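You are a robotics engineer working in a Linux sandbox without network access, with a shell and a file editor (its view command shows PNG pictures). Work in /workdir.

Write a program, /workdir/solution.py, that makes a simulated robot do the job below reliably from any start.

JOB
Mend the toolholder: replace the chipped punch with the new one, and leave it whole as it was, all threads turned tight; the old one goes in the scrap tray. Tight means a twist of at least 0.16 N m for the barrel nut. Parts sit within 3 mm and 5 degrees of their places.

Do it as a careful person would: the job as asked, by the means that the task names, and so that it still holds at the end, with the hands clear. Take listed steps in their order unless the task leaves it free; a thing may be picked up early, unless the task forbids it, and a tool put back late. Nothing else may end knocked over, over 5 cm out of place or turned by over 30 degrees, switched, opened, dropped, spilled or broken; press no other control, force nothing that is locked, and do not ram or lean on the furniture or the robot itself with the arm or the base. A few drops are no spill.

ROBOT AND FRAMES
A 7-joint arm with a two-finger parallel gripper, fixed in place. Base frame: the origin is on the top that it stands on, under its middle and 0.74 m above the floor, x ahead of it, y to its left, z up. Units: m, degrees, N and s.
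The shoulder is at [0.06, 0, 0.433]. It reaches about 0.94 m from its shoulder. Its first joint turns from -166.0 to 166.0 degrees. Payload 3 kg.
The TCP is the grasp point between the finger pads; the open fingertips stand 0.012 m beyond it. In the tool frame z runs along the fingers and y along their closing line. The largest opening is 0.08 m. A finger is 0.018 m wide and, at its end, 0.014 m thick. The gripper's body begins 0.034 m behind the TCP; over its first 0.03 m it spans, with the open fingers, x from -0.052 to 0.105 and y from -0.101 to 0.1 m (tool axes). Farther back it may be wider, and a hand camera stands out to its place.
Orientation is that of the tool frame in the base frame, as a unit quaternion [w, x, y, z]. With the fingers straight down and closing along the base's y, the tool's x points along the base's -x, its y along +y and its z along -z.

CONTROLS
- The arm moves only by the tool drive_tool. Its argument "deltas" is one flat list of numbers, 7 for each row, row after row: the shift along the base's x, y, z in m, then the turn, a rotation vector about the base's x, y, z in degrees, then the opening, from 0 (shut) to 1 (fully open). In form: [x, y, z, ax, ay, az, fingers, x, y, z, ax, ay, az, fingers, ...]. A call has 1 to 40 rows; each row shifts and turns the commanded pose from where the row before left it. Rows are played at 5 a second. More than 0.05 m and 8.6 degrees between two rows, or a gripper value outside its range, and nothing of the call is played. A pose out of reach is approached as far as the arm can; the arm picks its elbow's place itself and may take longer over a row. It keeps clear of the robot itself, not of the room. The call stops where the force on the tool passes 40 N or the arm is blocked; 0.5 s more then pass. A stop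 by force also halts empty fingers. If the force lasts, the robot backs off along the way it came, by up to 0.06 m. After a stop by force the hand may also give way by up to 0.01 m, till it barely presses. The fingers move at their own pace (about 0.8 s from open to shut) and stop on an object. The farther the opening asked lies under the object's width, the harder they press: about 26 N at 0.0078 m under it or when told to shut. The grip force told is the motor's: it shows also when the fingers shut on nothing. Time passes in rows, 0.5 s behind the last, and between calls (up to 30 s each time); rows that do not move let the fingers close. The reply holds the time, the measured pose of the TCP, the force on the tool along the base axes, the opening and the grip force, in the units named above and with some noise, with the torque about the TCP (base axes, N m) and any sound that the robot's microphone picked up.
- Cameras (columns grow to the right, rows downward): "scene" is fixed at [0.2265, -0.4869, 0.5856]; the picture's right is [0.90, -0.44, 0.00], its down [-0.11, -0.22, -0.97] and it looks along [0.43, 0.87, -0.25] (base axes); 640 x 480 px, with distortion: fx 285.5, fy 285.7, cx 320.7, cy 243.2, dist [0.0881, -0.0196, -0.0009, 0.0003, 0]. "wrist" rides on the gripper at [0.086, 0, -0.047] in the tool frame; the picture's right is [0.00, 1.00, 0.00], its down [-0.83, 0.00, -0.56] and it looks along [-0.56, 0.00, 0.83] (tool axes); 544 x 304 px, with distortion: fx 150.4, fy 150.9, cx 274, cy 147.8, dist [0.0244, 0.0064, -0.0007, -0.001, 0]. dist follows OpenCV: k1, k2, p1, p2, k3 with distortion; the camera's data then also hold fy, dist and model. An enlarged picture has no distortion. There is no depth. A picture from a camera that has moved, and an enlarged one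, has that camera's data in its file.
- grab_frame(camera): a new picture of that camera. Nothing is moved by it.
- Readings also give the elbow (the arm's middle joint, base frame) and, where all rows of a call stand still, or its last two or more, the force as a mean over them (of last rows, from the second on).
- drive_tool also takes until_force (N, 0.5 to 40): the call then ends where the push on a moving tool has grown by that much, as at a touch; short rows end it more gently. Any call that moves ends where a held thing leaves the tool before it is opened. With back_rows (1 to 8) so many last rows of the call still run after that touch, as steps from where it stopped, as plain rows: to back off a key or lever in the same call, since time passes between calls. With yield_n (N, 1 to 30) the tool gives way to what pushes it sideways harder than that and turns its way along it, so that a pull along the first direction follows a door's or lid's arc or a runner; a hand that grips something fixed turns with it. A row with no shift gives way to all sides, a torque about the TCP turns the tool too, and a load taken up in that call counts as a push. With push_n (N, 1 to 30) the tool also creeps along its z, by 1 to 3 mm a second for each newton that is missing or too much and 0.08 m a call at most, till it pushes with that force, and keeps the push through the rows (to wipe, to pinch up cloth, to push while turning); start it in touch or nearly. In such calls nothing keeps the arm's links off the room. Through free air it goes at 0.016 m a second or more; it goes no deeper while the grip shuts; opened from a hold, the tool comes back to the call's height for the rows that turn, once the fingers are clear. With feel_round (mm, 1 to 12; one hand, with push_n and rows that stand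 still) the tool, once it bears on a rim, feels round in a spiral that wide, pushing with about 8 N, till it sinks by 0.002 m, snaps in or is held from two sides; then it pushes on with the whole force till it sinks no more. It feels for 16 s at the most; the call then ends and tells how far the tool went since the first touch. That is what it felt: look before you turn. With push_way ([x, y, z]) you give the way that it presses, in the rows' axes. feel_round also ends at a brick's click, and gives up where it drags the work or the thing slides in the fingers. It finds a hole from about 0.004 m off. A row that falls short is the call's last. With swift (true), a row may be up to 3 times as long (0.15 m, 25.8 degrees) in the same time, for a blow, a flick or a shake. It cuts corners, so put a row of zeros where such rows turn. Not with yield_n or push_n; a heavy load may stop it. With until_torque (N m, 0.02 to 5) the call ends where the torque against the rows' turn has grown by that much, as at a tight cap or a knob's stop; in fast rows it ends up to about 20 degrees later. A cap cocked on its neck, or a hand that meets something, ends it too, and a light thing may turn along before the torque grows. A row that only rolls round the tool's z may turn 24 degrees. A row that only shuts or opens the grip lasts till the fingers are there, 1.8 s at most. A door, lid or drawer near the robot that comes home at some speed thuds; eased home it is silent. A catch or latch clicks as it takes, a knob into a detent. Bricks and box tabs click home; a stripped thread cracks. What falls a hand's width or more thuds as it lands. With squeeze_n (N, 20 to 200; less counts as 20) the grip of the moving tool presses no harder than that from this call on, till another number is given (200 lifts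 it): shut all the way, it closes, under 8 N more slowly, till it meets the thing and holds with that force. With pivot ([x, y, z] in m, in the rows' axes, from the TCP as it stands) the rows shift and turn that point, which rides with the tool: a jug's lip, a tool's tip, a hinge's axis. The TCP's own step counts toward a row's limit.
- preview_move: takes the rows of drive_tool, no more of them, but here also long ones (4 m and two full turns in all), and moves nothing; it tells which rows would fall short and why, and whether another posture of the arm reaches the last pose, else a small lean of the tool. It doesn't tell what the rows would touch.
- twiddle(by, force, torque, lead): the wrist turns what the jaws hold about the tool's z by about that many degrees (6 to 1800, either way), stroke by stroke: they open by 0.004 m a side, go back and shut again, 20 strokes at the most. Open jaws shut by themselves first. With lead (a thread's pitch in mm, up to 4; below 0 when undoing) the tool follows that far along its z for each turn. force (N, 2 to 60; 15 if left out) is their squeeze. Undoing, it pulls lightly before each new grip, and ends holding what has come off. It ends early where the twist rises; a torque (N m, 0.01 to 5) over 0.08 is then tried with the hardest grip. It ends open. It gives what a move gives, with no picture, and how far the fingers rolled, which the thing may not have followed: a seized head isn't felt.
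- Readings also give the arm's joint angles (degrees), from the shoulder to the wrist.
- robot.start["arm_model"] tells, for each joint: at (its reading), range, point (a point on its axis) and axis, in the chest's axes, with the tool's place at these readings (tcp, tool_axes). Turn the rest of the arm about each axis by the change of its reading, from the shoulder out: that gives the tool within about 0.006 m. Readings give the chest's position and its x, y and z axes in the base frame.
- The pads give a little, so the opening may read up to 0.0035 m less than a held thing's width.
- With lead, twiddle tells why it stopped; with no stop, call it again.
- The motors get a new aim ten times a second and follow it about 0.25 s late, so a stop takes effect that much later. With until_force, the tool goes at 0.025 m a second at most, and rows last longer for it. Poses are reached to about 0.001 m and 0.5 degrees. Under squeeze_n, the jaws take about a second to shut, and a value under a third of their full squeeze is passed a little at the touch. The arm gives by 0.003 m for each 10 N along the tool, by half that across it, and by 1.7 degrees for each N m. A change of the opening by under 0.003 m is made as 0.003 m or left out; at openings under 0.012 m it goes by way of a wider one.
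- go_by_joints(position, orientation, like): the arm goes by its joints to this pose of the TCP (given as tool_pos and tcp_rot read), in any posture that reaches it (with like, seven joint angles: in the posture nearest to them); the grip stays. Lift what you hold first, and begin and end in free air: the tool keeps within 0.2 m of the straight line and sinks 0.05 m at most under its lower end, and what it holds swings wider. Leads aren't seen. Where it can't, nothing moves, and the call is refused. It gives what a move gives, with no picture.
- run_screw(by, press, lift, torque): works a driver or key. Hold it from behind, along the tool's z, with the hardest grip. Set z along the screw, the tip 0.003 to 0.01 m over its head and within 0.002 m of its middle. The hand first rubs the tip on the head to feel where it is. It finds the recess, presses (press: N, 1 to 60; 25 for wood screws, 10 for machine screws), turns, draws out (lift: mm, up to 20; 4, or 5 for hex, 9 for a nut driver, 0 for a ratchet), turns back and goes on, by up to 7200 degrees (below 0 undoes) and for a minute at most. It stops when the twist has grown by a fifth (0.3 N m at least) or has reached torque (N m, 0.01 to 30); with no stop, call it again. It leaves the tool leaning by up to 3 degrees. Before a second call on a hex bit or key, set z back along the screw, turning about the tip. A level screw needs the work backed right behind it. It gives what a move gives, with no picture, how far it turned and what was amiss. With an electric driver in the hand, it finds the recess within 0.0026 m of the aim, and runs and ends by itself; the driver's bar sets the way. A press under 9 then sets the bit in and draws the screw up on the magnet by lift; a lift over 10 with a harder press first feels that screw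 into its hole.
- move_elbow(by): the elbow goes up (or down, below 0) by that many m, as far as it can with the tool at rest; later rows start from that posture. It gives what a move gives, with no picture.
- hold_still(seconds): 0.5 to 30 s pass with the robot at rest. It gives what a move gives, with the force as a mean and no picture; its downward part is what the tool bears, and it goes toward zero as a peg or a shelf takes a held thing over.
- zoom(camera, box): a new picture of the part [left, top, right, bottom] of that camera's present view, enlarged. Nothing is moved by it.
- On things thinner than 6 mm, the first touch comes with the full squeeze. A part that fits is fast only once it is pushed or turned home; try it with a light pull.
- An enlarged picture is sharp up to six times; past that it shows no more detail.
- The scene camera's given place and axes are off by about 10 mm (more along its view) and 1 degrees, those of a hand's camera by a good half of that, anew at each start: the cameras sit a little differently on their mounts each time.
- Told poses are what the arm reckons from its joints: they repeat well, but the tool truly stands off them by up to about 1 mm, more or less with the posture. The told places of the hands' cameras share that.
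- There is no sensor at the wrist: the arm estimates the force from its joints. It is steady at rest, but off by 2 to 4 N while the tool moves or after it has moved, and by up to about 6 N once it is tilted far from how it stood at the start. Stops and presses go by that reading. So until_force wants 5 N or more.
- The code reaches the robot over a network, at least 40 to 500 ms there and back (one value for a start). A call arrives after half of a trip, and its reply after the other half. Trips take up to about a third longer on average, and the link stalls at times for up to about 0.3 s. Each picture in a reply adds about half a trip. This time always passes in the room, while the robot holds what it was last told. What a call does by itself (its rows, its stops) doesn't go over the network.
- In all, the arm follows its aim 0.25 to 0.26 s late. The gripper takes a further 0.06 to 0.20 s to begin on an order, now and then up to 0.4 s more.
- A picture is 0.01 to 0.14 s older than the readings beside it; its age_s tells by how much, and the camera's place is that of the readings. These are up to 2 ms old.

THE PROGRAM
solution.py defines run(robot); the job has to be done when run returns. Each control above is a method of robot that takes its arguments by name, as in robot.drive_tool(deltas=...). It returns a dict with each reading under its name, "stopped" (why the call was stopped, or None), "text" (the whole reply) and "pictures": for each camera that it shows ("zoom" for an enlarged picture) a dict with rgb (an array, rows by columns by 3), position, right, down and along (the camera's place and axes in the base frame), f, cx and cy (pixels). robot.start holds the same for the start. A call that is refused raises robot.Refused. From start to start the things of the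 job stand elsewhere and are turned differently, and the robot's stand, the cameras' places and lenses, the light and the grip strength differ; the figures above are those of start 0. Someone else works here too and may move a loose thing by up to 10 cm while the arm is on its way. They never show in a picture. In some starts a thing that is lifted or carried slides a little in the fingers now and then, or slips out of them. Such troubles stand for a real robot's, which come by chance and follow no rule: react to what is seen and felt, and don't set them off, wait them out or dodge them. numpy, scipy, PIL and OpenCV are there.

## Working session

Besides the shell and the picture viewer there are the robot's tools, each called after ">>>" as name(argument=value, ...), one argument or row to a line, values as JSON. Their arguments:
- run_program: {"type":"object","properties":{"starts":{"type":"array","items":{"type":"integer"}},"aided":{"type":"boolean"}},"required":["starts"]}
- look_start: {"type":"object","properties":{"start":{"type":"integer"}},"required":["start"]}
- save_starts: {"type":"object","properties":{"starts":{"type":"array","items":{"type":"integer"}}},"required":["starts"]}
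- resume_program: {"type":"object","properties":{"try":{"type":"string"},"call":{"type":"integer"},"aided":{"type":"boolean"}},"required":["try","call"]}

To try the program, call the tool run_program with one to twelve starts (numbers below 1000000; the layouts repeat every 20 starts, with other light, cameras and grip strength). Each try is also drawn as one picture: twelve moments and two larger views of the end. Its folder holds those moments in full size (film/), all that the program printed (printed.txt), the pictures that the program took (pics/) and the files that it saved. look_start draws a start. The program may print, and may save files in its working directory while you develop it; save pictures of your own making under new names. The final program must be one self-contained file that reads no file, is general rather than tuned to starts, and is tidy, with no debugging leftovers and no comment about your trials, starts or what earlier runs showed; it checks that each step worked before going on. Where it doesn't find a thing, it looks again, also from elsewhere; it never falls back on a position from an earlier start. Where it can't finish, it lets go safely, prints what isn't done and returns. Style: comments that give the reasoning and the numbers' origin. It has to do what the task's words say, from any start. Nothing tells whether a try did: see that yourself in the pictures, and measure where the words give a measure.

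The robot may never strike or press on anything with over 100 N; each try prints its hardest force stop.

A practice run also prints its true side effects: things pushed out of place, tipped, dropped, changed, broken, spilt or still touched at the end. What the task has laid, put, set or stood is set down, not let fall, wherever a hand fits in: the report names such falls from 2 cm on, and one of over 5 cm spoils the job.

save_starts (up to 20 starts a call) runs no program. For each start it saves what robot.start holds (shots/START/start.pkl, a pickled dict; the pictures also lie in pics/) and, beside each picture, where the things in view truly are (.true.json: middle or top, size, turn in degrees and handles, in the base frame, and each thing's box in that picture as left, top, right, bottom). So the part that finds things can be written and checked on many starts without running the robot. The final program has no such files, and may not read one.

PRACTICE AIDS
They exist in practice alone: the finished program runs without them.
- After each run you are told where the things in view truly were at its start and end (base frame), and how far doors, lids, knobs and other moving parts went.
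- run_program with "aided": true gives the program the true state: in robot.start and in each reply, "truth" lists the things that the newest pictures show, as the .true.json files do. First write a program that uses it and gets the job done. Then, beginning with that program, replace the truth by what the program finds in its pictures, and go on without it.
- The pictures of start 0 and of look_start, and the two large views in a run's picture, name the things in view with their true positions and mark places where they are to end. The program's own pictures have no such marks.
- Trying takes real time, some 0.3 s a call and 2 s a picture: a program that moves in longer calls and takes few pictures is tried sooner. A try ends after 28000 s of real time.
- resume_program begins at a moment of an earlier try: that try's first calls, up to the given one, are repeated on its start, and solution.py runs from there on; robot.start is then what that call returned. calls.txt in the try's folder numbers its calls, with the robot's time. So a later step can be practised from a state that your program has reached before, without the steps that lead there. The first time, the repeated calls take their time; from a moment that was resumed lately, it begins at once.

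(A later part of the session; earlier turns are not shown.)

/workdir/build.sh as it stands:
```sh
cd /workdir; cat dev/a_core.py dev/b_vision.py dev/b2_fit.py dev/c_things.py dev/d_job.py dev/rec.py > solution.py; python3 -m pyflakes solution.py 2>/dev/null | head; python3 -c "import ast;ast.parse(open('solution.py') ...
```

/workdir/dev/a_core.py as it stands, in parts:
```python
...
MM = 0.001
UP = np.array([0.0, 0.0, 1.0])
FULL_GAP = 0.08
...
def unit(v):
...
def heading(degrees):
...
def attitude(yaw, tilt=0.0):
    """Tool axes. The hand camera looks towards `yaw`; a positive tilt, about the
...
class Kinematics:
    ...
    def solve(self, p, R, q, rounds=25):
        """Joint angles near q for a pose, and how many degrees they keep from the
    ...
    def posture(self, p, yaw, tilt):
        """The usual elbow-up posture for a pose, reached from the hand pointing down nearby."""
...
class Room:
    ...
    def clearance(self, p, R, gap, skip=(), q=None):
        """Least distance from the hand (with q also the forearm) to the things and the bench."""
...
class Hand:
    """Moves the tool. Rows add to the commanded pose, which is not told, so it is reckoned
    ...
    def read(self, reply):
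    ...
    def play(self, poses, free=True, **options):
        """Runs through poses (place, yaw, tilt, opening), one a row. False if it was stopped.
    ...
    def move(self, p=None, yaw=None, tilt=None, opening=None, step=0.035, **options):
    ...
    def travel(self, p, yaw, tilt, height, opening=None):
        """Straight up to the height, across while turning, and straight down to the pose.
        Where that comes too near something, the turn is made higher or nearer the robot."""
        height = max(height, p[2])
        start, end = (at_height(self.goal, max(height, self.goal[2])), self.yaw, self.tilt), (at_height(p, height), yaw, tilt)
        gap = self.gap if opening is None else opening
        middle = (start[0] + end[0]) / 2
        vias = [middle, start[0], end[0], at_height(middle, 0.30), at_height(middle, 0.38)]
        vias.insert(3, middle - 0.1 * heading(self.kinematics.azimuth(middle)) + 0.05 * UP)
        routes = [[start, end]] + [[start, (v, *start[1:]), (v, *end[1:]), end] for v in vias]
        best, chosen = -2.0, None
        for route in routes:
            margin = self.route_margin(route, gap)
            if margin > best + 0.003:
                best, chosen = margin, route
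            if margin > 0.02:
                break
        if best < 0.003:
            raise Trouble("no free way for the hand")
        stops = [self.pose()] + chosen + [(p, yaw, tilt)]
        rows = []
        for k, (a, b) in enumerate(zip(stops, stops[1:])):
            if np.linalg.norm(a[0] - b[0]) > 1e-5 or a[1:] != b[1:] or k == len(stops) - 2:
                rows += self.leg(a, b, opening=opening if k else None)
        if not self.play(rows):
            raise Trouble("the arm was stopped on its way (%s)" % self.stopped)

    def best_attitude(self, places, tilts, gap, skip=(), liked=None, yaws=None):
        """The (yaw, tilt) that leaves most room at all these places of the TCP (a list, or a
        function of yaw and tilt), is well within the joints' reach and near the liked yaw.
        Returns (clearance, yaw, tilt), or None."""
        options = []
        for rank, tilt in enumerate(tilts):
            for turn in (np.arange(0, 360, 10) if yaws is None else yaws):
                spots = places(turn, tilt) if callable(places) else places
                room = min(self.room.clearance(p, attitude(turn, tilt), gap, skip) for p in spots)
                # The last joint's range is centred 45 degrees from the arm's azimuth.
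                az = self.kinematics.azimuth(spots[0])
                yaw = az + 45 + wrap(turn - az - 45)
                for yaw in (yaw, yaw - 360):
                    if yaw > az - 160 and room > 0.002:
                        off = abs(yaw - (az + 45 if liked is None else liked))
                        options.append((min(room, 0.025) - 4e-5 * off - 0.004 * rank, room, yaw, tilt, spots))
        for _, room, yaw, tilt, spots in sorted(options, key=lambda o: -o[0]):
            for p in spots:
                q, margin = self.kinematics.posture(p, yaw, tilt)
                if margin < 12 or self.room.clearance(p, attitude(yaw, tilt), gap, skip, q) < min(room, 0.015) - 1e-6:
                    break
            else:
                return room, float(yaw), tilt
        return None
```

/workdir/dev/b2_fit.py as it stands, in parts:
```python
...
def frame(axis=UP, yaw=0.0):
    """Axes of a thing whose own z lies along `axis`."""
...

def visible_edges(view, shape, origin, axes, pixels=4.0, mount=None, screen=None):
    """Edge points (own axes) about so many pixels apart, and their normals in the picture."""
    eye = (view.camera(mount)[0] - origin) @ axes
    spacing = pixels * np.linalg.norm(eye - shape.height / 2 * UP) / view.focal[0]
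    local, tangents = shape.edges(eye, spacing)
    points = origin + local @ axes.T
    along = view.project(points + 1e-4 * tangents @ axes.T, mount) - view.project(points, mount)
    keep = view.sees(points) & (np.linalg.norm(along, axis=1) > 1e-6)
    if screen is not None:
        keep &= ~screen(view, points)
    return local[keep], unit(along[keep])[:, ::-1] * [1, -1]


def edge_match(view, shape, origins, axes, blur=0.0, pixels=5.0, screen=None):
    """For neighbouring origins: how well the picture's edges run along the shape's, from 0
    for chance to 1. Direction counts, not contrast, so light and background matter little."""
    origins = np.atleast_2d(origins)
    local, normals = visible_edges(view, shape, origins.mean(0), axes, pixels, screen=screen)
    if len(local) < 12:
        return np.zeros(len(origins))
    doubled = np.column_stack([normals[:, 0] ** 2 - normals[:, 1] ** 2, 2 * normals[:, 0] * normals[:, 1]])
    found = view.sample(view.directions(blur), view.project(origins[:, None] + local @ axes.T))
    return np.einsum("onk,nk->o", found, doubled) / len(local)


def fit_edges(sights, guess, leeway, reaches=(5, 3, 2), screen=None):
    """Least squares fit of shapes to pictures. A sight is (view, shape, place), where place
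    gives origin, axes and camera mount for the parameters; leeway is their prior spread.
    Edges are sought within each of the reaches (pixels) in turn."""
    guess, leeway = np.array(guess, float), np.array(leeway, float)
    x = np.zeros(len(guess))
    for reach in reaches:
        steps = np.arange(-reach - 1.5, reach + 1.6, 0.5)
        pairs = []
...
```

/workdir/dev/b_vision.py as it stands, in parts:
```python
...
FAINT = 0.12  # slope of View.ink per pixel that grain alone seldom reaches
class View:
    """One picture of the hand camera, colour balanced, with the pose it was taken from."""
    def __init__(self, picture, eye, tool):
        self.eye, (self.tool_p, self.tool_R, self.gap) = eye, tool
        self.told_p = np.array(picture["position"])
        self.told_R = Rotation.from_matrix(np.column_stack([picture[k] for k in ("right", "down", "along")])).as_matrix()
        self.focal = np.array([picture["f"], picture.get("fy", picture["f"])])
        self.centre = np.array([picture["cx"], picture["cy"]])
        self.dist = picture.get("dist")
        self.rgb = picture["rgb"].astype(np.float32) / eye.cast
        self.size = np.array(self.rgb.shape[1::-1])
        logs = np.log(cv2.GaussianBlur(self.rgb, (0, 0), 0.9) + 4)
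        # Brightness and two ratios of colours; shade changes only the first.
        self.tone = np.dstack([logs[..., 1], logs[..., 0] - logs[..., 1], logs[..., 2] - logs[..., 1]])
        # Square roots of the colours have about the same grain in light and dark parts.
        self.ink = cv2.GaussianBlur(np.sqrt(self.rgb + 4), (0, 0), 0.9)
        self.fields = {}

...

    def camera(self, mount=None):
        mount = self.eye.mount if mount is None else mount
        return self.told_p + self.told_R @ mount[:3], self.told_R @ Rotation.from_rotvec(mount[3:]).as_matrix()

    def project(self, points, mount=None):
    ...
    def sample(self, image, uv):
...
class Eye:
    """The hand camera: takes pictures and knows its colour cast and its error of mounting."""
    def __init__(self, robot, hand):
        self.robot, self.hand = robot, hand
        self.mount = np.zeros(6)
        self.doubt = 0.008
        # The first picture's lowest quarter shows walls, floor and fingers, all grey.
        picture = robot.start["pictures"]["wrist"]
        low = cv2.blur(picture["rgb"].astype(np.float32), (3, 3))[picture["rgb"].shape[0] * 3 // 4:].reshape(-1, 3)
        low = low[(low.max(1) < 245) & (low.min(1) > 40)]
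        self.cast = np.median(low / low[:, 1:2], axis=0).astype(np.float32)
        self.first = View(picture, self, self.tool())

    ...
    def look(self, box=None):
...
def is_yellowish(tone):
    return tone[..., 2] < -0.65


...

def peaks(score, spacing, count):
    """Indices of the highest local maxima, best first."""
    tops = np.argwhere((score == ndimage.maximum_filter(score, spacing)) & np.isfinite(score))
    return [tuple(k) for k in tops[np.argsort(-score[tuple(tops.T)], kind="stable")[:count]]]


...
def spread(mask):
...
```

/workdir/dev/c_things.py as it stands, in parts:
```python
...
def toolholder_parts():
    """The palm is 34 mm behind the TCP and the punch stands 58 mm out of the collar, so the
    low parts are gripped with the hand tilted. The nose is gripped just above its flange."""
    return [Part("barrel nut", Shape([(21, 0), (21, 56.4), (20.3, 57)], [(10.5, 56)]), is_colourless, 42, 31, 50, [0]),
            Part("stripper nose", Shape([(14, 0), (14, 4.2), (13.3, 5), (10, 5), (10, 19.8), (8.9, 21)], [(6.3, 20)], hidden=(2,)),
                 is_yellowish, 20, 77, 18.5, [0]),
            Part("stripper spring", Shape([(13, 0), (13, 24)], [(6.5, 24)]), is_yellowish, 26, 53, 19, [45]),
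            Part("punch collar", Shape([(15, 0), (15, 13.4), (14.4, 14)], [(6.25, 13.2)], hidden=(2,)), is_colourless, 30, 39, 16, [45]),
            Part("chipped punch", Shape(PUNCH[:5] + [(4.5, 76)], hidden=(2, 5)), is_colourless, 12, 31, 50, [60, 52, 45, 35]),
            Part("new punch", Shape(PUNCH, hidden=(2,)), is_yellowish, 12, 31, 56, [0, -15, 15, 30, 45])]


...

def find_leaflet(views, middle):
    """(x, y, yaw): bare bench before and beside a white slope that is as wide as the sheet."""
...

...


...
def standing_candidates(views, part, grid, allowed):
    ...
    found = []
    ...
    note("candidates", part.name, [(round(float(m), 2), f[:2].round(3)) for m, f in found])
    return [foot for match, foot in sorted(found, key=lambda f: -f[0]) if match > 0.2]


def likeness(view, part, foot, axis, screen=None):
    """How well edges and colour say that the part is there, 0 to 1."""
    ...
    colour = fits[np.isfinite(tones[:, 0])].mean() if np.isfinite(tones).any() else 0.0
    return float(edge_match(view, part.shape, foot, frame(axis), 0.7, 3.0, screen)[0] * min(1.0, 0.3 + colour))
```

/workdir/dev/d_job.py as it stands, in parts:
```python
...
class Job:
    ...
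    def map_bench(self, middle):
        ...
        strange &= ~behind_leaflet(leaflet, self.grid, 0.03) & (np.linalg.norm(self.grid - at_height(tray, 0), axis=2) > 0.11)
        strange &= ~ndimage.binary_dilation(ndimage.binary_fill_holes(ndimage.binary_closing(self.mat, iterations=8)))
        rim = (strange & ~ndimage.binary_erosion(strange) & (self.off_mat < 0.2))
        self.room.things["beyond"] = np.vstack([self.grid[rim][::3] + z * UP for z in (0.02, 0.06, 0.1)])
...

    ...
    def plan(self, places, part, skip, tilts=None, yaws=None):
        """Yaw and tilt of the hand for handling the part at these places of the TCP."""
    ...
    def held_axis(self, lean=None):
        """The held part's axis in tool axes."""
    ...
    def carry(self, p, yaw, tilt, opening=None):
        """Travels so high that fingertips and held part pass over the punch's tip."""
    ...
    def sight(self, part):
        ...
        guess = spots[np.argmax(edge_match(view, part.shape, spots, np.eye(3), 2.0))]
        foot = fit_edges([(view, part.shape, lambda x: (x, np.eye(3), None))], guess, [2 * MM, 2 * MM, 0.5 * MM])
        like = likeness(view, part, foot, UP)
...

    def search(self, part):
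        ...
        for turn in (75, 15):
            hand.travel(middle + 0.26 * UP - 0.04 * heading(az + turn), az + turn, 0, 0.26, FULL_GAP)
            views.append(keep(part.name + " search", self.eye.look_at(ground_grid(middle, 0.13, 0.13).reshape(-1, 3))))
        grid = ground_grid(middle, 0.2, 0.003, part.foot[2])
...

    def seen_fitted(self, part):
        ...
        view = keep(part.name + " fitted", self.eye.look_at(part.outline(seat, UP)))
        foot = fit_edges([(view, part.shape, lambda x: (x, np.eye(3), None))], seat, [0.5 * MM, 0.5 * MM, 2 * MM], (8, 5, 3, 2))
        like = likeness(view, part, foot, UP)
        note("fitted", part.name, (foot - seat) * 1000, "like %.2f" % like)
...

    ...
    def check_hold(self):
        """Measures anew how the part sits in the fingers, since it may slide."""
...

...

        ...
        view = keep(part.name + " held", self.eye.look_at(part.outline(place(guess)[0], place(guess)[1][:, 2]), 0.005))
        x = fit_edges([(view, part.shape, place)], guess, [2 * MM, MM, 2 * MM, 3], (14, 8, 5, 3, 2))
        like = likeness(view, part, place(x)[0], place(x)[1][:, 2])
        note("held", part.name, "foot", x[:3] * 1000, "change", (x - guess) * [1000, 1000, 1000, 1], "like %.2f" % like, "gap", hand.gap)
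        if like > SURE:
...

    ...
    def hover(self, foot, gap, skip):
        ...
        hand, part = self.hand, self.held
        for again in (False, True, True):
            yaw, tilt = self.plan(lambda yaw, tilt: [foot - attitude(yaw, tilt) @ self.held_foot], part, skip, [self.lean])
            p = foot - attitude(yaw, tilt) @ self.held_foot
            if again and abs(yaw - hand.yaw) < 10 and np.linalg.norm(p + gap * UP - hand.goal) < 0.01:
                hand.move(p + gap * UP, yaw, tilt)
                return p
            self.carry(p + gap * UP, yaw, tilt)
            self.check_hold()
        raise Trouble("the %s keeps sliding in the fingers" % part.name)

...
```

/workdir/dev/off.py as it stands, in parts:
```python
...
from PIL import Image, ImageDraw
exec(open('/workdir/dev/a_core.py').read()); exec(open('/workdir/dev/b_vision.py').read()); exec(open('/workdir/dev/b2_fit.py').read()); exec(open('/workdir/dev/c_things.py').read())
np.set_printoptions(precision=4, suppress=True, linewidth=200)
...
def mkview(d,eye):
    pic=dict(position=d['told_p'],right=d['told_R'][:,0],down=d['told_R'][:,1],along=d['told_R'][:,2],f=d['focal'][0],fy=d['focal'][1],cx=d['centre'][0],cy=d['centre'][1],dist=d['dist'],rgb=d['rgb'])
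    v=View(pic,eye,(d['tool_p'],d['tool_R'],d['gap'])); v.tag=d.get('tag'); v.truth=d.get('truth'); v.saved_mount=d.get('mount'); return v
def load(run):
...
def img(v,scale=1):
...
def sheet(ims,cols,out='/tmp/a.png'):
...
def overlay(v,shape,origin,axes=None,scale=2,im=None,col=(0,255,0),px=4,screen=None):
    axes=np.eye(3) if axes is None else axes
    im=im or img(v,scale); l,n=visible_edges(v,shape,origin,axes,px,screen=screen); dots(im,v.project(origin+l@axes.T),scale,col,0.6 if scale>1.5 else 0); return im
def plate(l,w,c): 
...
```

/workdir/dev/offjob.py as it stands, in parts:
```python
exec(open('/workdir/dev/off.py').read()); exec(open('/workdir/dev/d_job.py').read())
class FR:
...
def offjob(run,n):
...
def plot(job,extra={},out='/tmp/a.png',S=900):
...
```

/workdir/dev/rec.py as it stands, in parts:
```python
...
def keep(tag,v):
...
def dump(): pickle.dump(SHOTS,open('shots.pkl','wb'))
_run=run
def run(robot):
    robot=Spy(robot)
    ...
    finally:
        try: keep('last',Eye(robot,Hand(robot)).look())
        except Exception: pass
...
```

View /tmp/a.png

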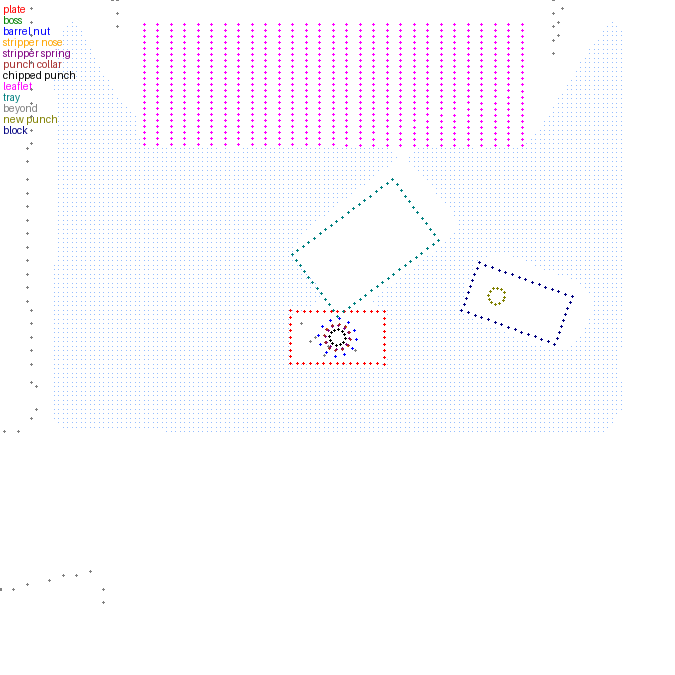

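```bash
cd /workdir && python3 - <<'E'
import re
def sub(f,a,b,c=1):
    s=open(f).read(); assert s.count(a)>=1,(f,a); open(f,'w').write(s.replace(a,b) if c==0 else s.replace(a,b,c))
# hull of the mat
sub('dev/d_job.py','''        strange &= ~ndimage.binary_dilation(ndimage.binary_fill_holes(ndimage.binary_closing(self.mat, iterations=8)))
''','''        strange &= ~ndimage.binary_dilation(hull(self.mat))
''')
sub('dev/b_vision.py','''def peaks(''','''def hull(mask):
    corners = cv2.convexHull(np.argwhere(mask)[:, ::-1].astype(np.int32))
    return cv2.fillConvexPoly(np.zeros(mask.shape, np.uint8), corners, 1) > 0


def peaks(''')
# reach tiers
sub('dev/a_core.py','''        for _, room, yaw, tilt, spots in sorted(options, key=lambda o: -o[0]):
            for p in spots:
                q, margin = self.kinematics.posture(p, yaw, tilt)
                if margin < 12 or self.room.clearance(p, attitude(yaw, tilt), gap, skip, q) < min(room, 0.015) - 1e-6:
                    break
            else:
                return room, float(yaw), tilt
        return None''','''        best, chosen = -np.inf, None
        for worth, room, yaw, tilt, spots in sorted(options, key=lambda o: -o[0]):
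            if worth <= best:
                break
            for p in spots:
                q, margin = self.kinematics.posture(p, yaw, tilt)
                # A degree less than 12 from a joint's limit weighs like 3 mm less room.
                worth -= 0.003 * max(12 - margin, 0) / len(spots)
                if margin < 4 or self.room.clearance(p, attitude(yaw, tilt), gap, skip, q) < min(room, 0.015) - 1e-6:
                    break
            else:
                if worth > best:
                    best, chosen = worth, (room, float(yaw), tilt)
        return chosen''')
sub('dev/c_things.py','[0, -15, 15, 30, 45])]','[0, -15, 15, -28, 30, -36, 45])]')
sub('dev/c_things.py','if match > 0.2]','if match > 0.1]')
sub('dev/a_core.py','''        if not self.play(rows):''','''        if not self.play(rows + rows[-1:]):''')
sub('dev/b_vision.py','return tone[..., 2] < -0.65','return (tone[..., 2] < -0.4) & (tone[..., 1] - tone[..., 2] > 0.72) & (tone[..., 1] < 1.5 * -tone[..., 2])')
E
cat > /tmp/t2.py <<'E'
exec(open('/workdir/dev/off.py').read())
eye,V=load('016_start5')
for v in V:
    c=(v.told_p-v.tool_p)@v.tool_R
    print(v.tag,(c*1000).round(2), np.degrees(Rotation.from_matrix((v.tool_R.T@v.told_R)@(V[0].tool_R.T@V[0].told_R).T).as_rotvec()).round(2))
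st=pickle.load(open('/workdir/shots/5/start.pkl','rb'))
w,x,y,z=st['tcp_rot']; R=Rotation.from_quat([x,y,z,w]).as_matrix(); print((np.array(st['pictures']['wrist']['position'])-st['tool_pos'])@R*1000)
E
python3 /tmp/t2.py
```

```text
pan [ 86.67   0.03 -47.31] [0. 0. 0.]
pan [ 85.57   0.84 -47.38] [ 0.09 -0.03  0.  ]
pan [ 84.63  -0.34 -47.25] [ 0.17 -0.11  0.01]
wide [ 85.     0.6  -46.98] [ 0.09 -0.05 -0.03]
near [ 85.18   0.72 -46.88] [ 0.1  -0.07 -0.04]
wide [ 85.63   0.93 -47.26] [ 0.11 -0.04 -0.06]
near [ 85.54   0.82 -47.26] [ 0.1  -0.03 -0.09]
wide [ 86.09   0.86 -47.23] [ 0.09  0.01 -0.08]
near [ 86.08   0.72 -47.23] [ 0.09  0.01 -0.13]
cal [ 85.35   0.71 -47.28] [ 0.02 -0.13 -0.05]
cal [ 86.28   0.77 -47.46] [ 0.13 -0.07 -0.04]
cal [ 84.7    0.96 -47.23] [ 0.11 -0.02 -0.05]
cal [ 84.99  -0.44 -47.45] [ 0.14 -0.07 -0.01]
barrel nut fitted [ 85.11  -0.5  -47.45] [ 0.14 -0.11 -0.06]
barrel nut held [ 84.98  -0.73 -47.23] [ 0.06 -0.05 -0.14]
barrel nut held [ 85.48  -0.93 -47.38] [ 0.11 -0.04 -0.02]
barrel nut held [ 85.96   0.78 -47.64] [ 0.04  0.05 -0.04]
barrel nut at [ 85.89   0.87 -47.62] [ 0.1  -0.02 -0.04]
stripper nose fitted [ 86.05   0.93 -47.12] [-0.04 -0.06 -0.05]
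stripper nose held [ 86.09   0.65 -47.23] [ 0.07 -0.04 -0.1 ]
stripper nose held [ 86.93   0.42 -47.52] [ 0.01  0.01 -0.01]
stripper nose at [ 86.53   0.47 -47.23] [ 0.07  0.08 -0.06]
stripper spring fitted [ 86.11   0.32 -47.04] [ 0.14  0.04 -0.06]
stripper spring held [ 86.71   0.27 -46.83] [ 0.14 -0.02 -0.16]
stripper spring held [ 86.03  -0.35 -46.86] [ 0.12 -0.06 -0.03]
stripper spring at [ 86.09  -0.44 -46.95] [ 0.21  0.08 -0.06]
punch collar fitted [ 86.28  -0.38 -46.82] [ 0.22 -0.12 -0.09]
punch collar held [ 86.63  -0.61 -46.83] [ 0.15 -0.09 -0.  ]
punch collar held [ 86.36  -0.76 -46.86] [ 0.03  0.01 -0.  ]
punch collar at [ 86.47  -0.7  -46.54] [ 0.08  0.01 -0.11]
chipped punch fitted [ 86.05  -0.43 -46.82] [ 0.16  0.03 -0.05]
chipped punch held [ 86.14  -0.57 -46.59] [ 0.06 -0.   -0.03]
chipped punch held [ 86.61   0.45 -47.68] [ 0.13 -0.05  0.01]
tray [ 86.63   0.35 -47.58] [ 0.15 -0.04  0.02]
tray after [ 86.81   0.19 -47.26] [ 0.08 -0.08 -0.05]
last [235.  444.3 123. ] [-0.14 -6.15 -4.16]
[ 86.6   0.  -47.3]
```

```bash
cd /workdir && python3 - <<'E'
def sub(f,a,b,c=1):
    s=open(f).read(); assert s.count(a)>=1,(f,a); open(f,'w').write(s.replace(a,b) if c==0 else s.replace(a,b,c))
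sub('dev/b_vision.py','''        self.told_p = np.array(picture["position"])
        self.told_R = Rotation.from_matrix(np.column_stack([picture[k] for k in ("right", "down", "along")])).as_matrix()
''','''        self.told_p, self.told_R = self.tool_p + self.tool_R @ eye.seat_p, self.tool_R @ eye.seat_R
''')
sub('dev/b_vision.py','''        self.first = View(''','''        # All places are reckoned from the tool's told pose, so that its error cancels.
        self.seat_p = (picture["position"] - hand.p) @ hand.R
        self.seat_R = Rotation.from_matrix(hand.R.T @ np.column_stack([picture[k] for k in ("right", "down", "along")])).as_matrix()
        self.first = View(''')
sub('dev/off.py','''    v=View(pic''','''    if not hasattr(eye,'seat_p'): eye.seat_p=(d['told_p']-d['tool_p'])@d['tool_R']; eye.seat_R=d['tool_R'].T@d['told_R']
    v=View(pic''')
sub('dev/rec.py',"keep('last',Eye(robot,Hand(robot)).look())","keep('last',JOBS[0].eye.look())")
sub('dev/rec.py',"_run=run\n","_run=run; JOBS=[]; _init=Job.__init__\ndef _i(s,r): _init(s,r); JOBS.append(s)\nJob.__init__=_i\n")
E
cat > /tmp/t3.py <<'E'
exec(open('/workdir/dev/offjob.py').read())
job,eye,V=offjob('016_start5',5)
print(eye.mount,job.holder)
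ims=[]
for v in V:
    if v.tag.startswith('punch collar') or v.tag.startswith('stripper nose') or v.tag.startswith('stripper spring h'):
        ims.append(img(v,1.5))
sheet(ims,2)
E
python3 /tmp/t3.py
```

```text
tray [ 0.2224  0.7567 28.2821]
candidates new punch [(0.26, array([0.365, 0.806])), (0.04, array([-0.006,  0.317])), (0.04, array([-0.006,  0.317])), (0.02, array([0.033, 0.355])), (0.06, array([0.379, 0.825])), (0.04, array([0.321, 0.791])), (0.01, array([-0.087,  0.32 ])), (0.01, array([-0.085,  0.323]))]
block [ 0.3819  0.8225 44.    ]
[ 0.0081  0.0036 -0.0042  0.0015 -0.0019 -0.0038] [0.2547 0.6578 0.    ]
```

View /tmp/a.png

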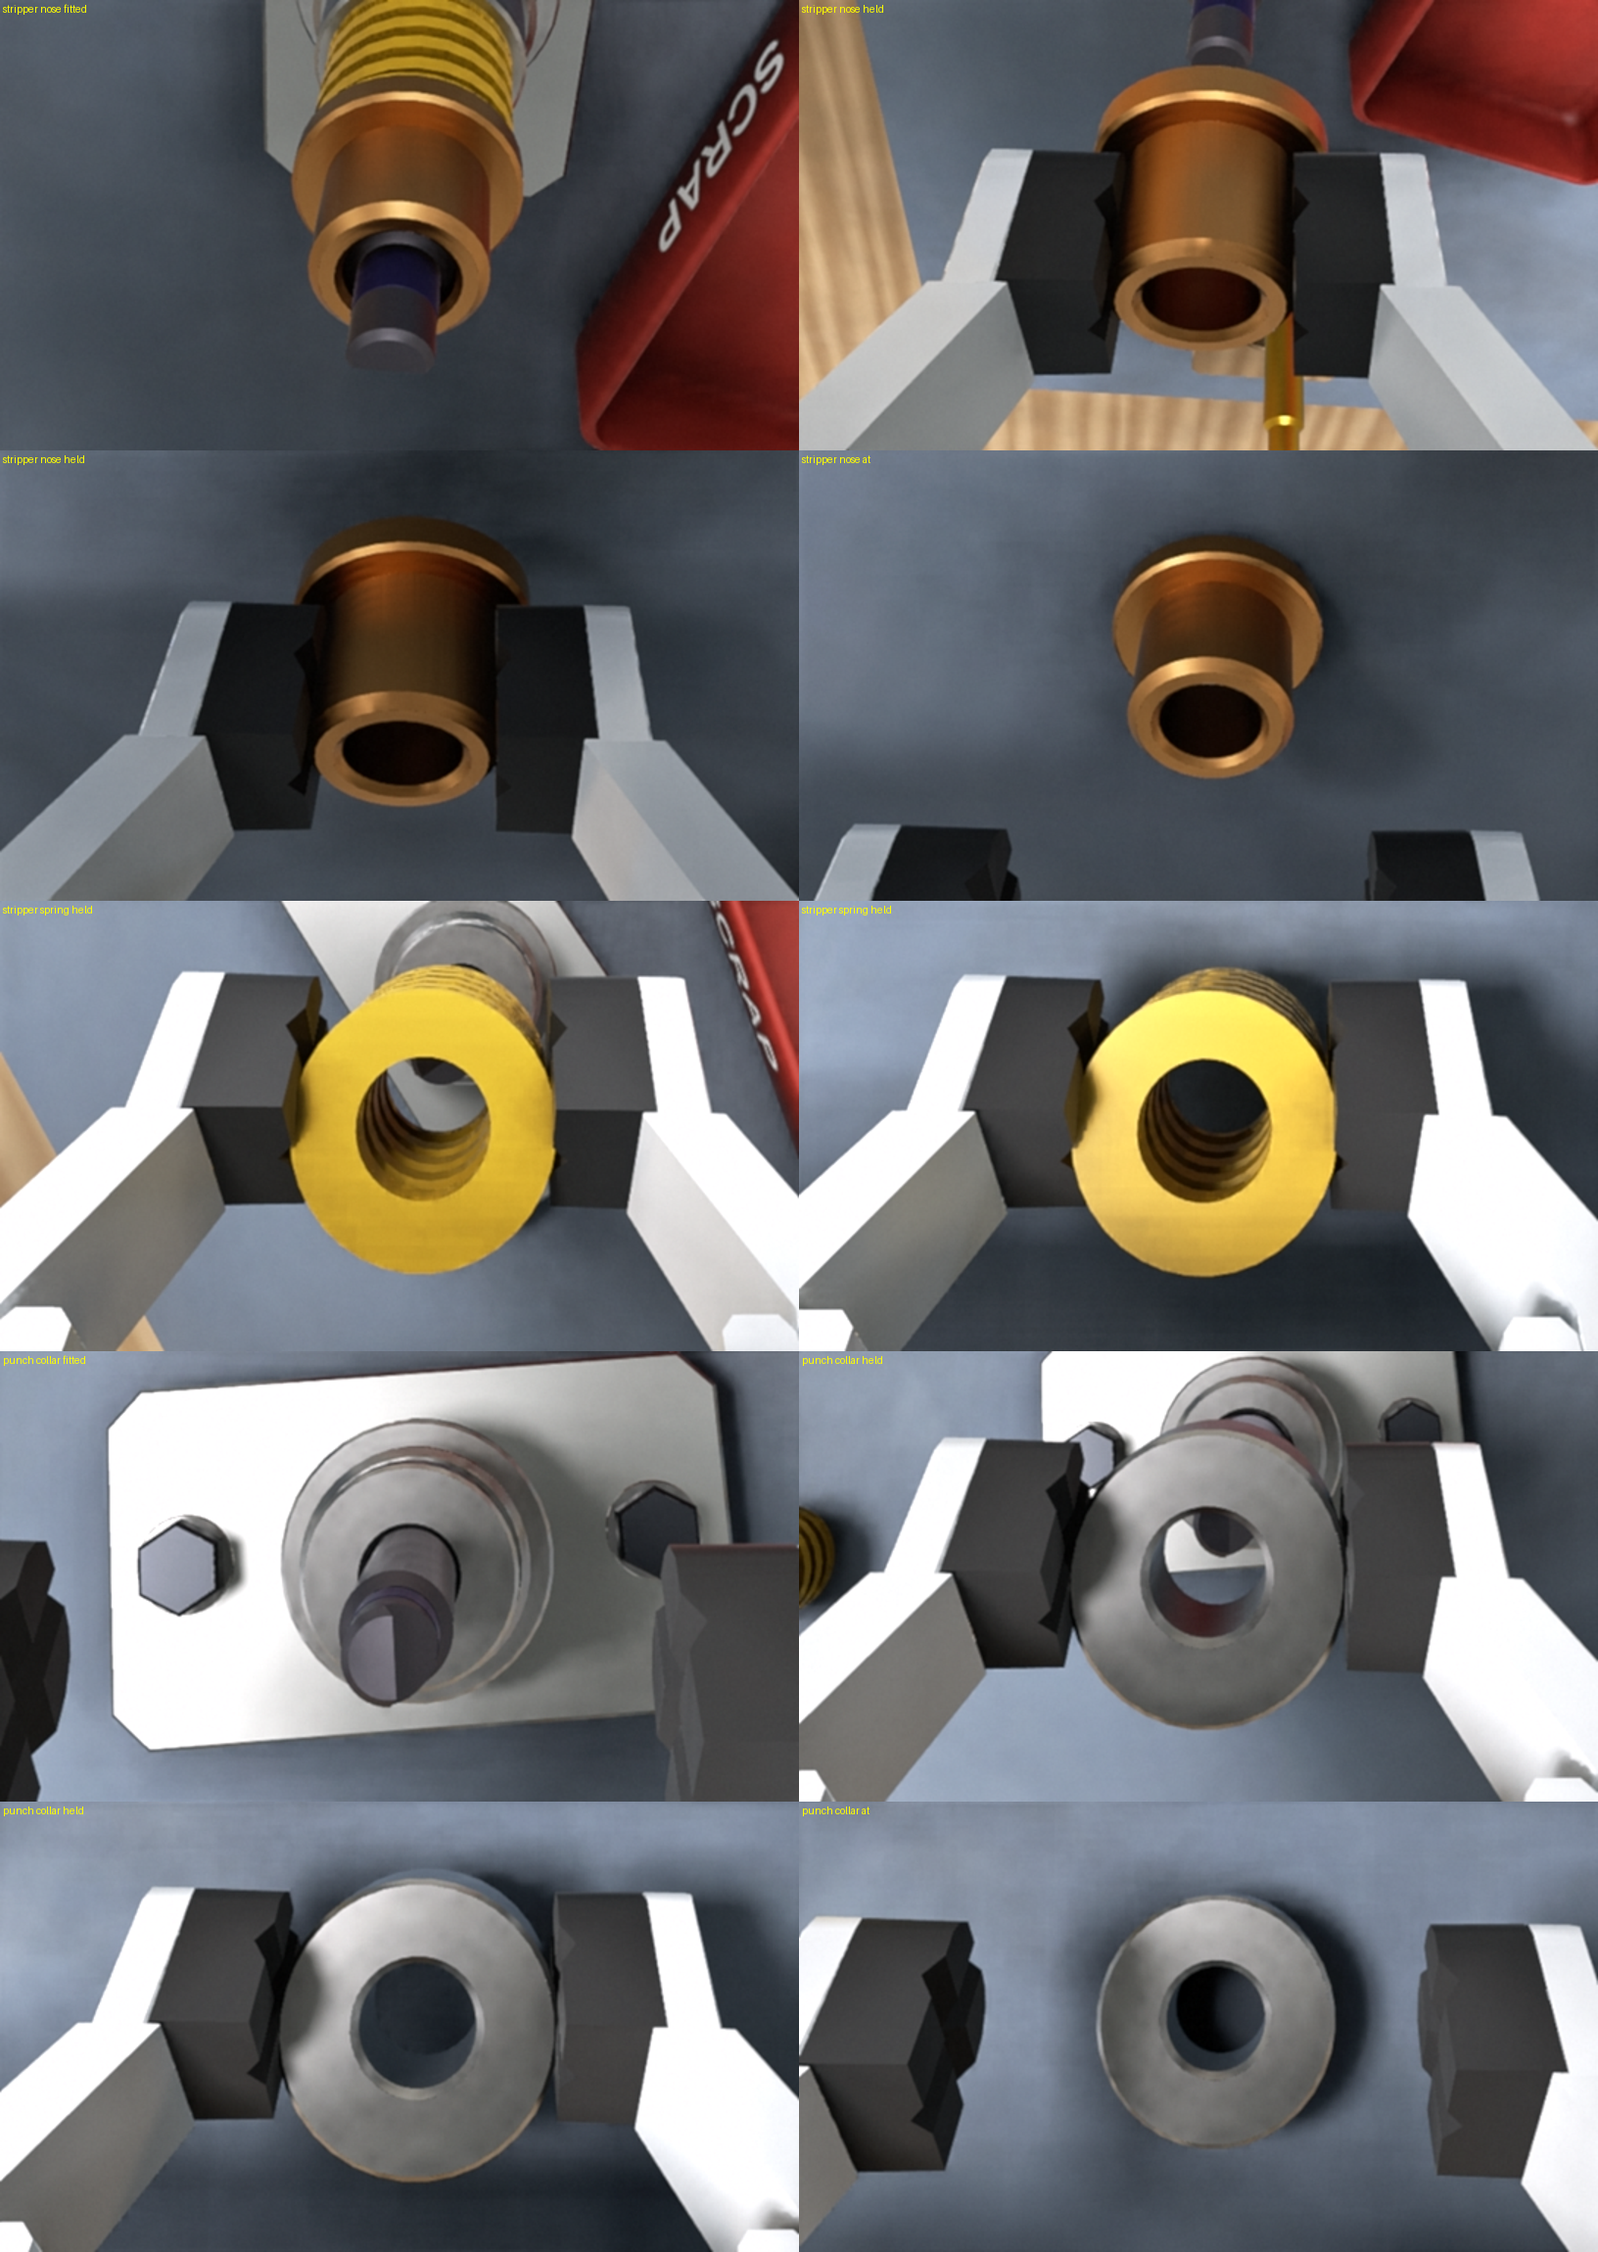

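```bash
cd /workdir && python3 - <<'E'
def sub(f,a,b,c=1):
    s=open(f).read(); assert s.count(a)>=1,(f,a); open(f,'w').write(s.replace(a,b) if c==0 else s.replace(a,b,c))
s=open('dev/b2_fit.py').read()
i=s.index('def fit_edges(')
s=s[:i]+'''def nearest_edges(view, shape, origin, axes, reach, mount=None):
    """For each visible edge point of the shape, the picture's best edge within reach (pixels):
    the point, its normal, how far along that the edge lies, and its clearness (0 for none)."""
    local, normals = visible_edges(view, shape, origin, axes, 3.0, mount)
    if len(local) < 4:
        return local, normals, np.zeros(len(local)), np.zeros(len(local))
    steps = np.arange(-reach - 1.5, reach + 1.6, 0.5)
    uv = view.project(origin + local @ axes.T, mount)
    profile = view.sample(view.ink, uv[:, None] + steps[:, None] * normals[:, None])
    slope = np.linalg.norm(profile[:, 2:] - profile[:, :-2], axis=2)
    left, mid, right = slope[:, :-2], slope[:, 1:-1], slope[:, 2:]
    worth = np.sqrt(mid) * np.exp(-(steps[2:-2] / reach) ** 2) * ((mid >= left) & (mid > right) & (mid > FAINT))
    k, rows = worth.argmax(1), np.arange(len(uv))
    left, mid, right = left[rows, k], mid[rows, k], right[rows, k]
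    shift = steps[2:-2][k] + np.clip(0.25 * (left - right) / np.minimum(left - 2 * mid + right, -1e-6), -0.5, 0.5)
    return local, normals, shift, mid / (mid + 2 * FAINT) * (worth[rows, k] > 0)


def edge_support(view, shape, origin, axes):
    """Share of the shape's edges that lie on a clear edge of the picture to within a pixel."""
    _, _, shift, clearness = nearest_edges(view, shape, origin, axes, 2)
    return float(np.mean(clearness * np.exp(-(shift / 1.2) ** 2))) if len(shift) >= 12 else 0.0


def fit_edges(sights, guess, leeway, reaches=(5, 3, 2)):
    """Least squares fit of shapes to pictures. A sight is (view, shape, place), where place
    gives origin, axes and camera mount for the parameters; leeway is their prior spread.
    Edges are sought within each of the reaches (pixels) in turn."""
    guess, leeway = np.array(guess, float), np.array(leeway, float)
    x = np.zeros(len(guess))
    for reach in reaches:
        pairs = []
        for view, shape, place in sights:
            origin, axes, mount = place(guess + x * leeway)
            local, normals, shift, clearness = nearest_edges(view, shape, origin, axes, reach, mount)
            goal = np.sum(view.project(origin + local @ axes.T, mount) * normals, 1) + shift
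            pairs.append((view, place, *(v[clearness > 0] for v in (local, normals, goal, clearness))))
        if sum(len(p[2]) for p in pairs) < 12:
            return guess

        def misses(x):
            out = []
            for view, place, local, normals, goal, _ in pairs:
                origin, axes, mount = place(guess + x * leeway)
                out.append(np.sum(view.project(origin + local @ axes.T, mount) * normals, 1) - goal)
            return np.concatenate(out)

        # Neighbouring edge points err alike, so each counts only a tenth against the prior.
        trust = 0.1 * np.concatenate([p[5] for p in pairs])
        for _ in range(4):
            miss = misses(x)
            J = np.column_stack([(misses(x + 1e-3 * e) - miss) / 1e-3 for e in np.eye(len(x))])
            weighted = J.T * (trust / (1 + (miss / (0.35 * reach)) ** 2))
            x = x - np.linalg.solve(weighted @ J + np.eye(len(x)), weighted @ miss + x)
    return guess + x * leeway
'''
s=s.replace(', mount=None, screen=None):',', mount=None):').replace('''    if screen is not None:
        keep &= ~screen(view, points)
''','').replace(', pixels=5.0, screen=None):',', pixels=5.0):').replace('pixels, screen=screen)','pixels)')
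open('dev/b2_fit.py','w').write(s)
sub('dev/c_things.py',', axis, screen=None):',', axis):'); sub('dev/c_things.py','3.0, screen)','3.0)')
sub('dev/off.py',',screen=screen)',')')
sub('dev/c_things.py','[(6.25, 13.2)], hidden=(2,))','[(6.25, 13.2), (7.1, 14)])')
E
cat > /tmp/t4.py <<'E'
exec(open('/workdir/dev/offjob.py').read())
job,eye,V=offjob('016_start5',5)
exp={'punch collar':([-11.3,0,11.3],45),'stripper spring':([-13.4,0,13.4],45),'stripper nose':([0,0,18.5],0),'barrel nut':([0,0,50],0),'chipped punch':([-43.3,0,25],60)}
for v in V:
    if v.tag.endswith('held'):
        part=[p for p in job.parts if v.tag.startswith(p.name)][0]
        g=np.r_[np.array(exp[part.name][0])*MM,exp[part.name][1]]
        def place(x): return v.tool_p+v.tool_R@x[:3], frame(v.tool_R@attitude(0,x[3])[2]), None
        ray=unit(g[:3]+0.7*part.shape.height*attitude(0,g[3])[2]-(v.camera()[0]-v.tool_p)@v.tool_R)
        print(v.tag)
        for d in (-6,-3,0,3,6):
            t=time.time()
            x=fit_edges([(v,part.shape,place)],g+np.r_[d*MM*ray,0],[2*MM,MM,2*MM,3],(10,6,4,3,2))
            print('   ',d,((x-g)*[1e3,1e3,1e3,1]).round(2),'%.3f'%edge_support(v,part.shape,*place(x)[:2]),'%.2f'%likeness(v,part,place(x)[0],place(x)[1][:,2]),'%.2fs'%(time.time()-t))
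E
python3 /tmp/t4.py
```

```text
tray [ 0.2224  0.7567 28.2821]
candidates new punch [(0.26, array([0.365, 0.806])), (0.04, array([-0.006,  0.317])), (0.04, array([-0.006,  0.317])), (0.02, array([0.033, 0.355])), (0.06, array([0.379, 0.825])), (0.04, array([0.321, 0.791])), (0.01, array([-0.087,  0.32 ])), (0.01, array([-0.085,  0.323]))]
block [ 0.3819  0.8225 44.    ]
barrel nut held
    -6 [-1.41 -0.13  0.24 -0.12] 0.697 0.83 0.04s
    -3 [-1.52 -0.14  0.3  -0.1 ] 0.706 0.83 0.02s
    0 [-1.61 -0.13  0.34 -0.07] 0.709 0.83 0.02s
    3 [-1.69 -0.14  0.37 -0.06] 0.708 0.83 0.02s
    6 [-1.76 -0.15  0.41 -0.04] 0.704 0.83 0.02s
barrel nut held
    -6 [-1.32 -0.11  0.15 -0.05] 0.645 0.79 0.04s
    -3 [-1.42 -0.12  0.2  -0.03] 0.658 0.80 0.02s
    0 [-1.5  -0.13  0.25 -0.01] 0.658 0.80 0.02s
    3 [-1.57 -0.14  0.28  0.01] 0.661 0.79 0.02s
    6 [-1.66 -0.15  0.32  0.02] 0.657 0.79 0.02s
barrel nut held
    -6 [-1.42 -0.16  0.18 -0.06] 0.605 0.77 0.04s
    -3 [-1.52 -0.17  0.23 -0.05] 0.609 0.77 0.03s
    0 [-1.61 -0.18  0.28 -0.03] 0.611 0.77 0.02s
    3 [-1.71 -0.2   0.34 -0.01] 0.615 0.77 0.02s
    6 [-1.83 -0.23  0.4   0.01] 0.608 0.77 0.02s
stripper nose held
    -6 [-0.52 -0.13  0.08 -0.03] 0.592 0.74 0.04s
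    -3 [-0.69 -0.15  0.18  0.02] 0.606 0.75 0.03s
    0 [-0.86 -0.18  0.29  0.08] 0.619 0.75 0.02s
    3 [-1.05 -0.19  0.42  0.13] 0.613 0.75 0.02s
    6 [-1.23 -0.21  0.53  0.18] 0.602 0.74 0.02s
stripper nose held
    -6 [-0.45 -0.09  0.03  0.03] 0.553 0.72 0.04s
    -3 [-0.69 -0.11  0.16  0.21] 0.566 0.73 0.02s
    0 [-1.01 -0.15  0.32  0.34] 0.569 0.74 0.02s
    3 [-1.4  -0.19  0.53  0.5 ] 0.565 0.73 0.03s
    6 [-1.62 -0.21  0.65  0.59] 0.559 0.72 0.03s
stripper spring held
    -6 [-0.69 -0.02 -0.16  0.01] 0.710 0.87 0.03s
    -3 [-0.8  -0.03 -0.06 -0.02] 0.725 0.87 0.02s
    0 [-0.91 -0.04  0.02 -0.04] 0.727 0.88 0.02s
    3 [-1.01 -0.05  0.09 -0.06] 0.730 0.88 0.02s
    6 [-1.1  -0.06  0.16 -0.08] 0.723 0.88 0.02s
stripper spring held
    -6 [-0.54 -0.03 -0.2   0.07] 0.860 0.96 0.03s
    -3 [-0.59 -0.03 -0.16  0.06] 0.867 0.96 0.02s
    0 [-0.64 -0.04 -0.12  0.05] 0.868 0.96 0.02s
    3 [-0.69 -0.05 -0.09  0.04] 0.867 0.96 0.02s
    6 [-0.75 -0.06 -0.05  0.03] 0.868 0.96 0.02s
punch collar held
    -6 [ 2.1   0.09 -1.39 -1.39] 0.375 0.51 0.04s
    -3 [ 0.05 -0.02 -1.23  2.89] 0.424 0.62 0.03s
    0 [-1.1  -0.13 -0.23  0.24] 0.665 0.76 0.03s
    3 [-1.16 -0.14 -0.2   0.27] 0.663 0.76 0.03s
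    6 [-1.21 -0.14 -0.17  0.27] 0.658 0.76 0.02s
punch collar held
    -6 [ 3.34  0.4  -1.91 -2.7 ] 0.335 0.53 0.04s
    -3 [-0.8  -0.12 -0.36 -0.13] 0.697 0.78 0.03s
    0 [-0.86 -0.13 -0.33 -0.07] 0.700 0.78 0.02s
    3 [-0.93 -0.13 -0.29 -0.03] 0.701 0.78 0.02s
    6 [-2.48 -0.21 -0.21  3.43] 0.578 0.71 0.03s
chipped punch held
    -6 [ 4.35  0.31 -3.18 -0.04] 0.470 0.52 0.03s
    -3 [ 1.05  0.05 -1.51  0.03] 0.557 0.68 0.02s
    0 [-0.42  0.03 -0.78  0.1 ] 0.602 0.70 0.02s
    3 [-1.18 -0.19  3.11 -2.38] 0.352 0.35 0.02s
    6 [-4.81  1.13  3.45 -0.43] 0.285 0.18 0.02s
chipped punch held
    -6 [ 3.45  0.23 -2.67 -0.12] 0.533 0.66 0.03s
    -3 [ 1.18  0.17 -1.55  0.02] 0.634 0.74 0.02s
    0 [-0.29  0.14 -0.82  0.11] 0.668 0.73 0.02s
    3 [-2.51  0.09  0.25  0.25] 0.645 0.70 0.02s
    6 [-4.49 -0.95  4.15 -0.74] 0.370 0.47 0.02s
```

```bash
cd /workdir && python3 - <<'E'
def sub(f,a,b,c=1):
    s=open(f).read(); assert s.count(a)>=1,(f,a); open(f,'w').write(s.replace(a,b) if c==0 else s.replace(a,b,c))
open('dev/b2_fit.py','a').write('''

def best_fit(view, shape, place, guesses, leeway):
    """The fit with the most support, from several guesses: the two edges of a chamfer are
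    easily taken for each other, which puts a part some millimetres too near or too far."""
    fits = [fit_edges([(view, shape, place)], guess, leeway, (10, 6, 4, 3, 2)) for guess in guesses]
    best = max(fits, key=lambda x: edge_support(view, shape, *place(x)[:2]))
    return fit_edges([(view, shape, place)], best, leeway, (3, 2))
''')
sub('dev/d_job.py','''        x = fit_edges([(view, part.shape, place)], guess, [2 * MM, MM, 2 * MM, 3], (14, 8, 5, 3, 2))
''','''        ray = unit(self.held_foot + 0.7 * part.shape.height * self.held_axis() - self.eye.seat_p)
        across = np.cross(ray, [0, 1, 0])
        guesses = [guess + np.r_[(d * ray + a * across) * MM, 0] for d in (0, -3, 3, 6) for a in (0, -2, 2)]
        x = best_fit(view, part.shape, place, guesses, [2 * MM, MM, 2 * MM, 3])
''')
sub('dev/d_job.py','''"like %.2f" % like, "gap"''','''"like %.2f" % like, edge_support(view, part.shape, *place(x)[:2]), "gap"''')
sub('dev/d_job.py','''        foot = fit_edges([(view, part.shape, lambda x: (x, np.eye(3), None))], seat, [0.5 * MM, 0.5 * MM, 2 * MM], (8, 5, 3, 2))
''','''        foot = best_fit(view, part.shape, upright, [seat + z * MM * UP for z in (0, -3, 3, 6)], [0.5 * MM, 0.5 * MM, 2 * MM])
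''')
sub('dev/d_job.py','(view, part.shape, lambda x: (x, np.eye(3), None))','(view, part.shape, upright)')
sub('dev/c_things.py','''def find_leaflet(''','''def upright(foot):
    return foot, np.eye(3), None


def find_leaflet(''')
sub('dev/d_job.py','''        for again in (False, True, True):
            yaw, tilt = self.plan(lambda yaw, tilt: [foot - attitude(yaw, tilt) @ self.held_foot], part, skip, [self.lean])
            p = foot - attitude(yaw, tilt) @ self.held_foot
            if again and abs(yaw - hand.yaw) < 10 and np.linalg.norm(p + gap * UP - hand.goal) < 0.01:
                hand.move(p + gap * UP, yaw, tilt)
                return p
            self.carry(p + gap * UP, yaw, tilt)
            self.check_hold()
''','''

        def place(yaw, tilt):
            return foot - attitude(yaw, tilt) @ self.held_foot

        for _ in range(4):
            yaw, tilt = self.plan(lambda *turn: [place(*turn)], part, skip, [self.lean])
            self.carry(place(yaw, tilt) + gap * UP, yaw, tilt)
            self.check_hold()
            p = place(yaw, self.lean)
            if abs(self.lean - tilt) < 5 and np.linalg.norm(p + gap * UP - hand.goal) < 0.006:
                hand.move(p + gap * UP, yaw, self.lean)
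                return p
'''[1:])
sub('dev/d_job.py','''            hand.travel(middle + 0.26 * UP - 0.04 * heading(az + turn), az + turn, 0, 0.26, FULL_GAP)
''','''            p = middle + 0.26 * UP - 0.04 * heading(az + turn)
            p -= max(np.linalg.norm(p[:2] - hand.kinematics.shoulder[:2]) - 0.62, 0) * heading(az)
            hand.travel(p, az + turn, 0, 0.26, FULL_GAP)
''')
E
sh build.sh
```

```text
(no output)
```

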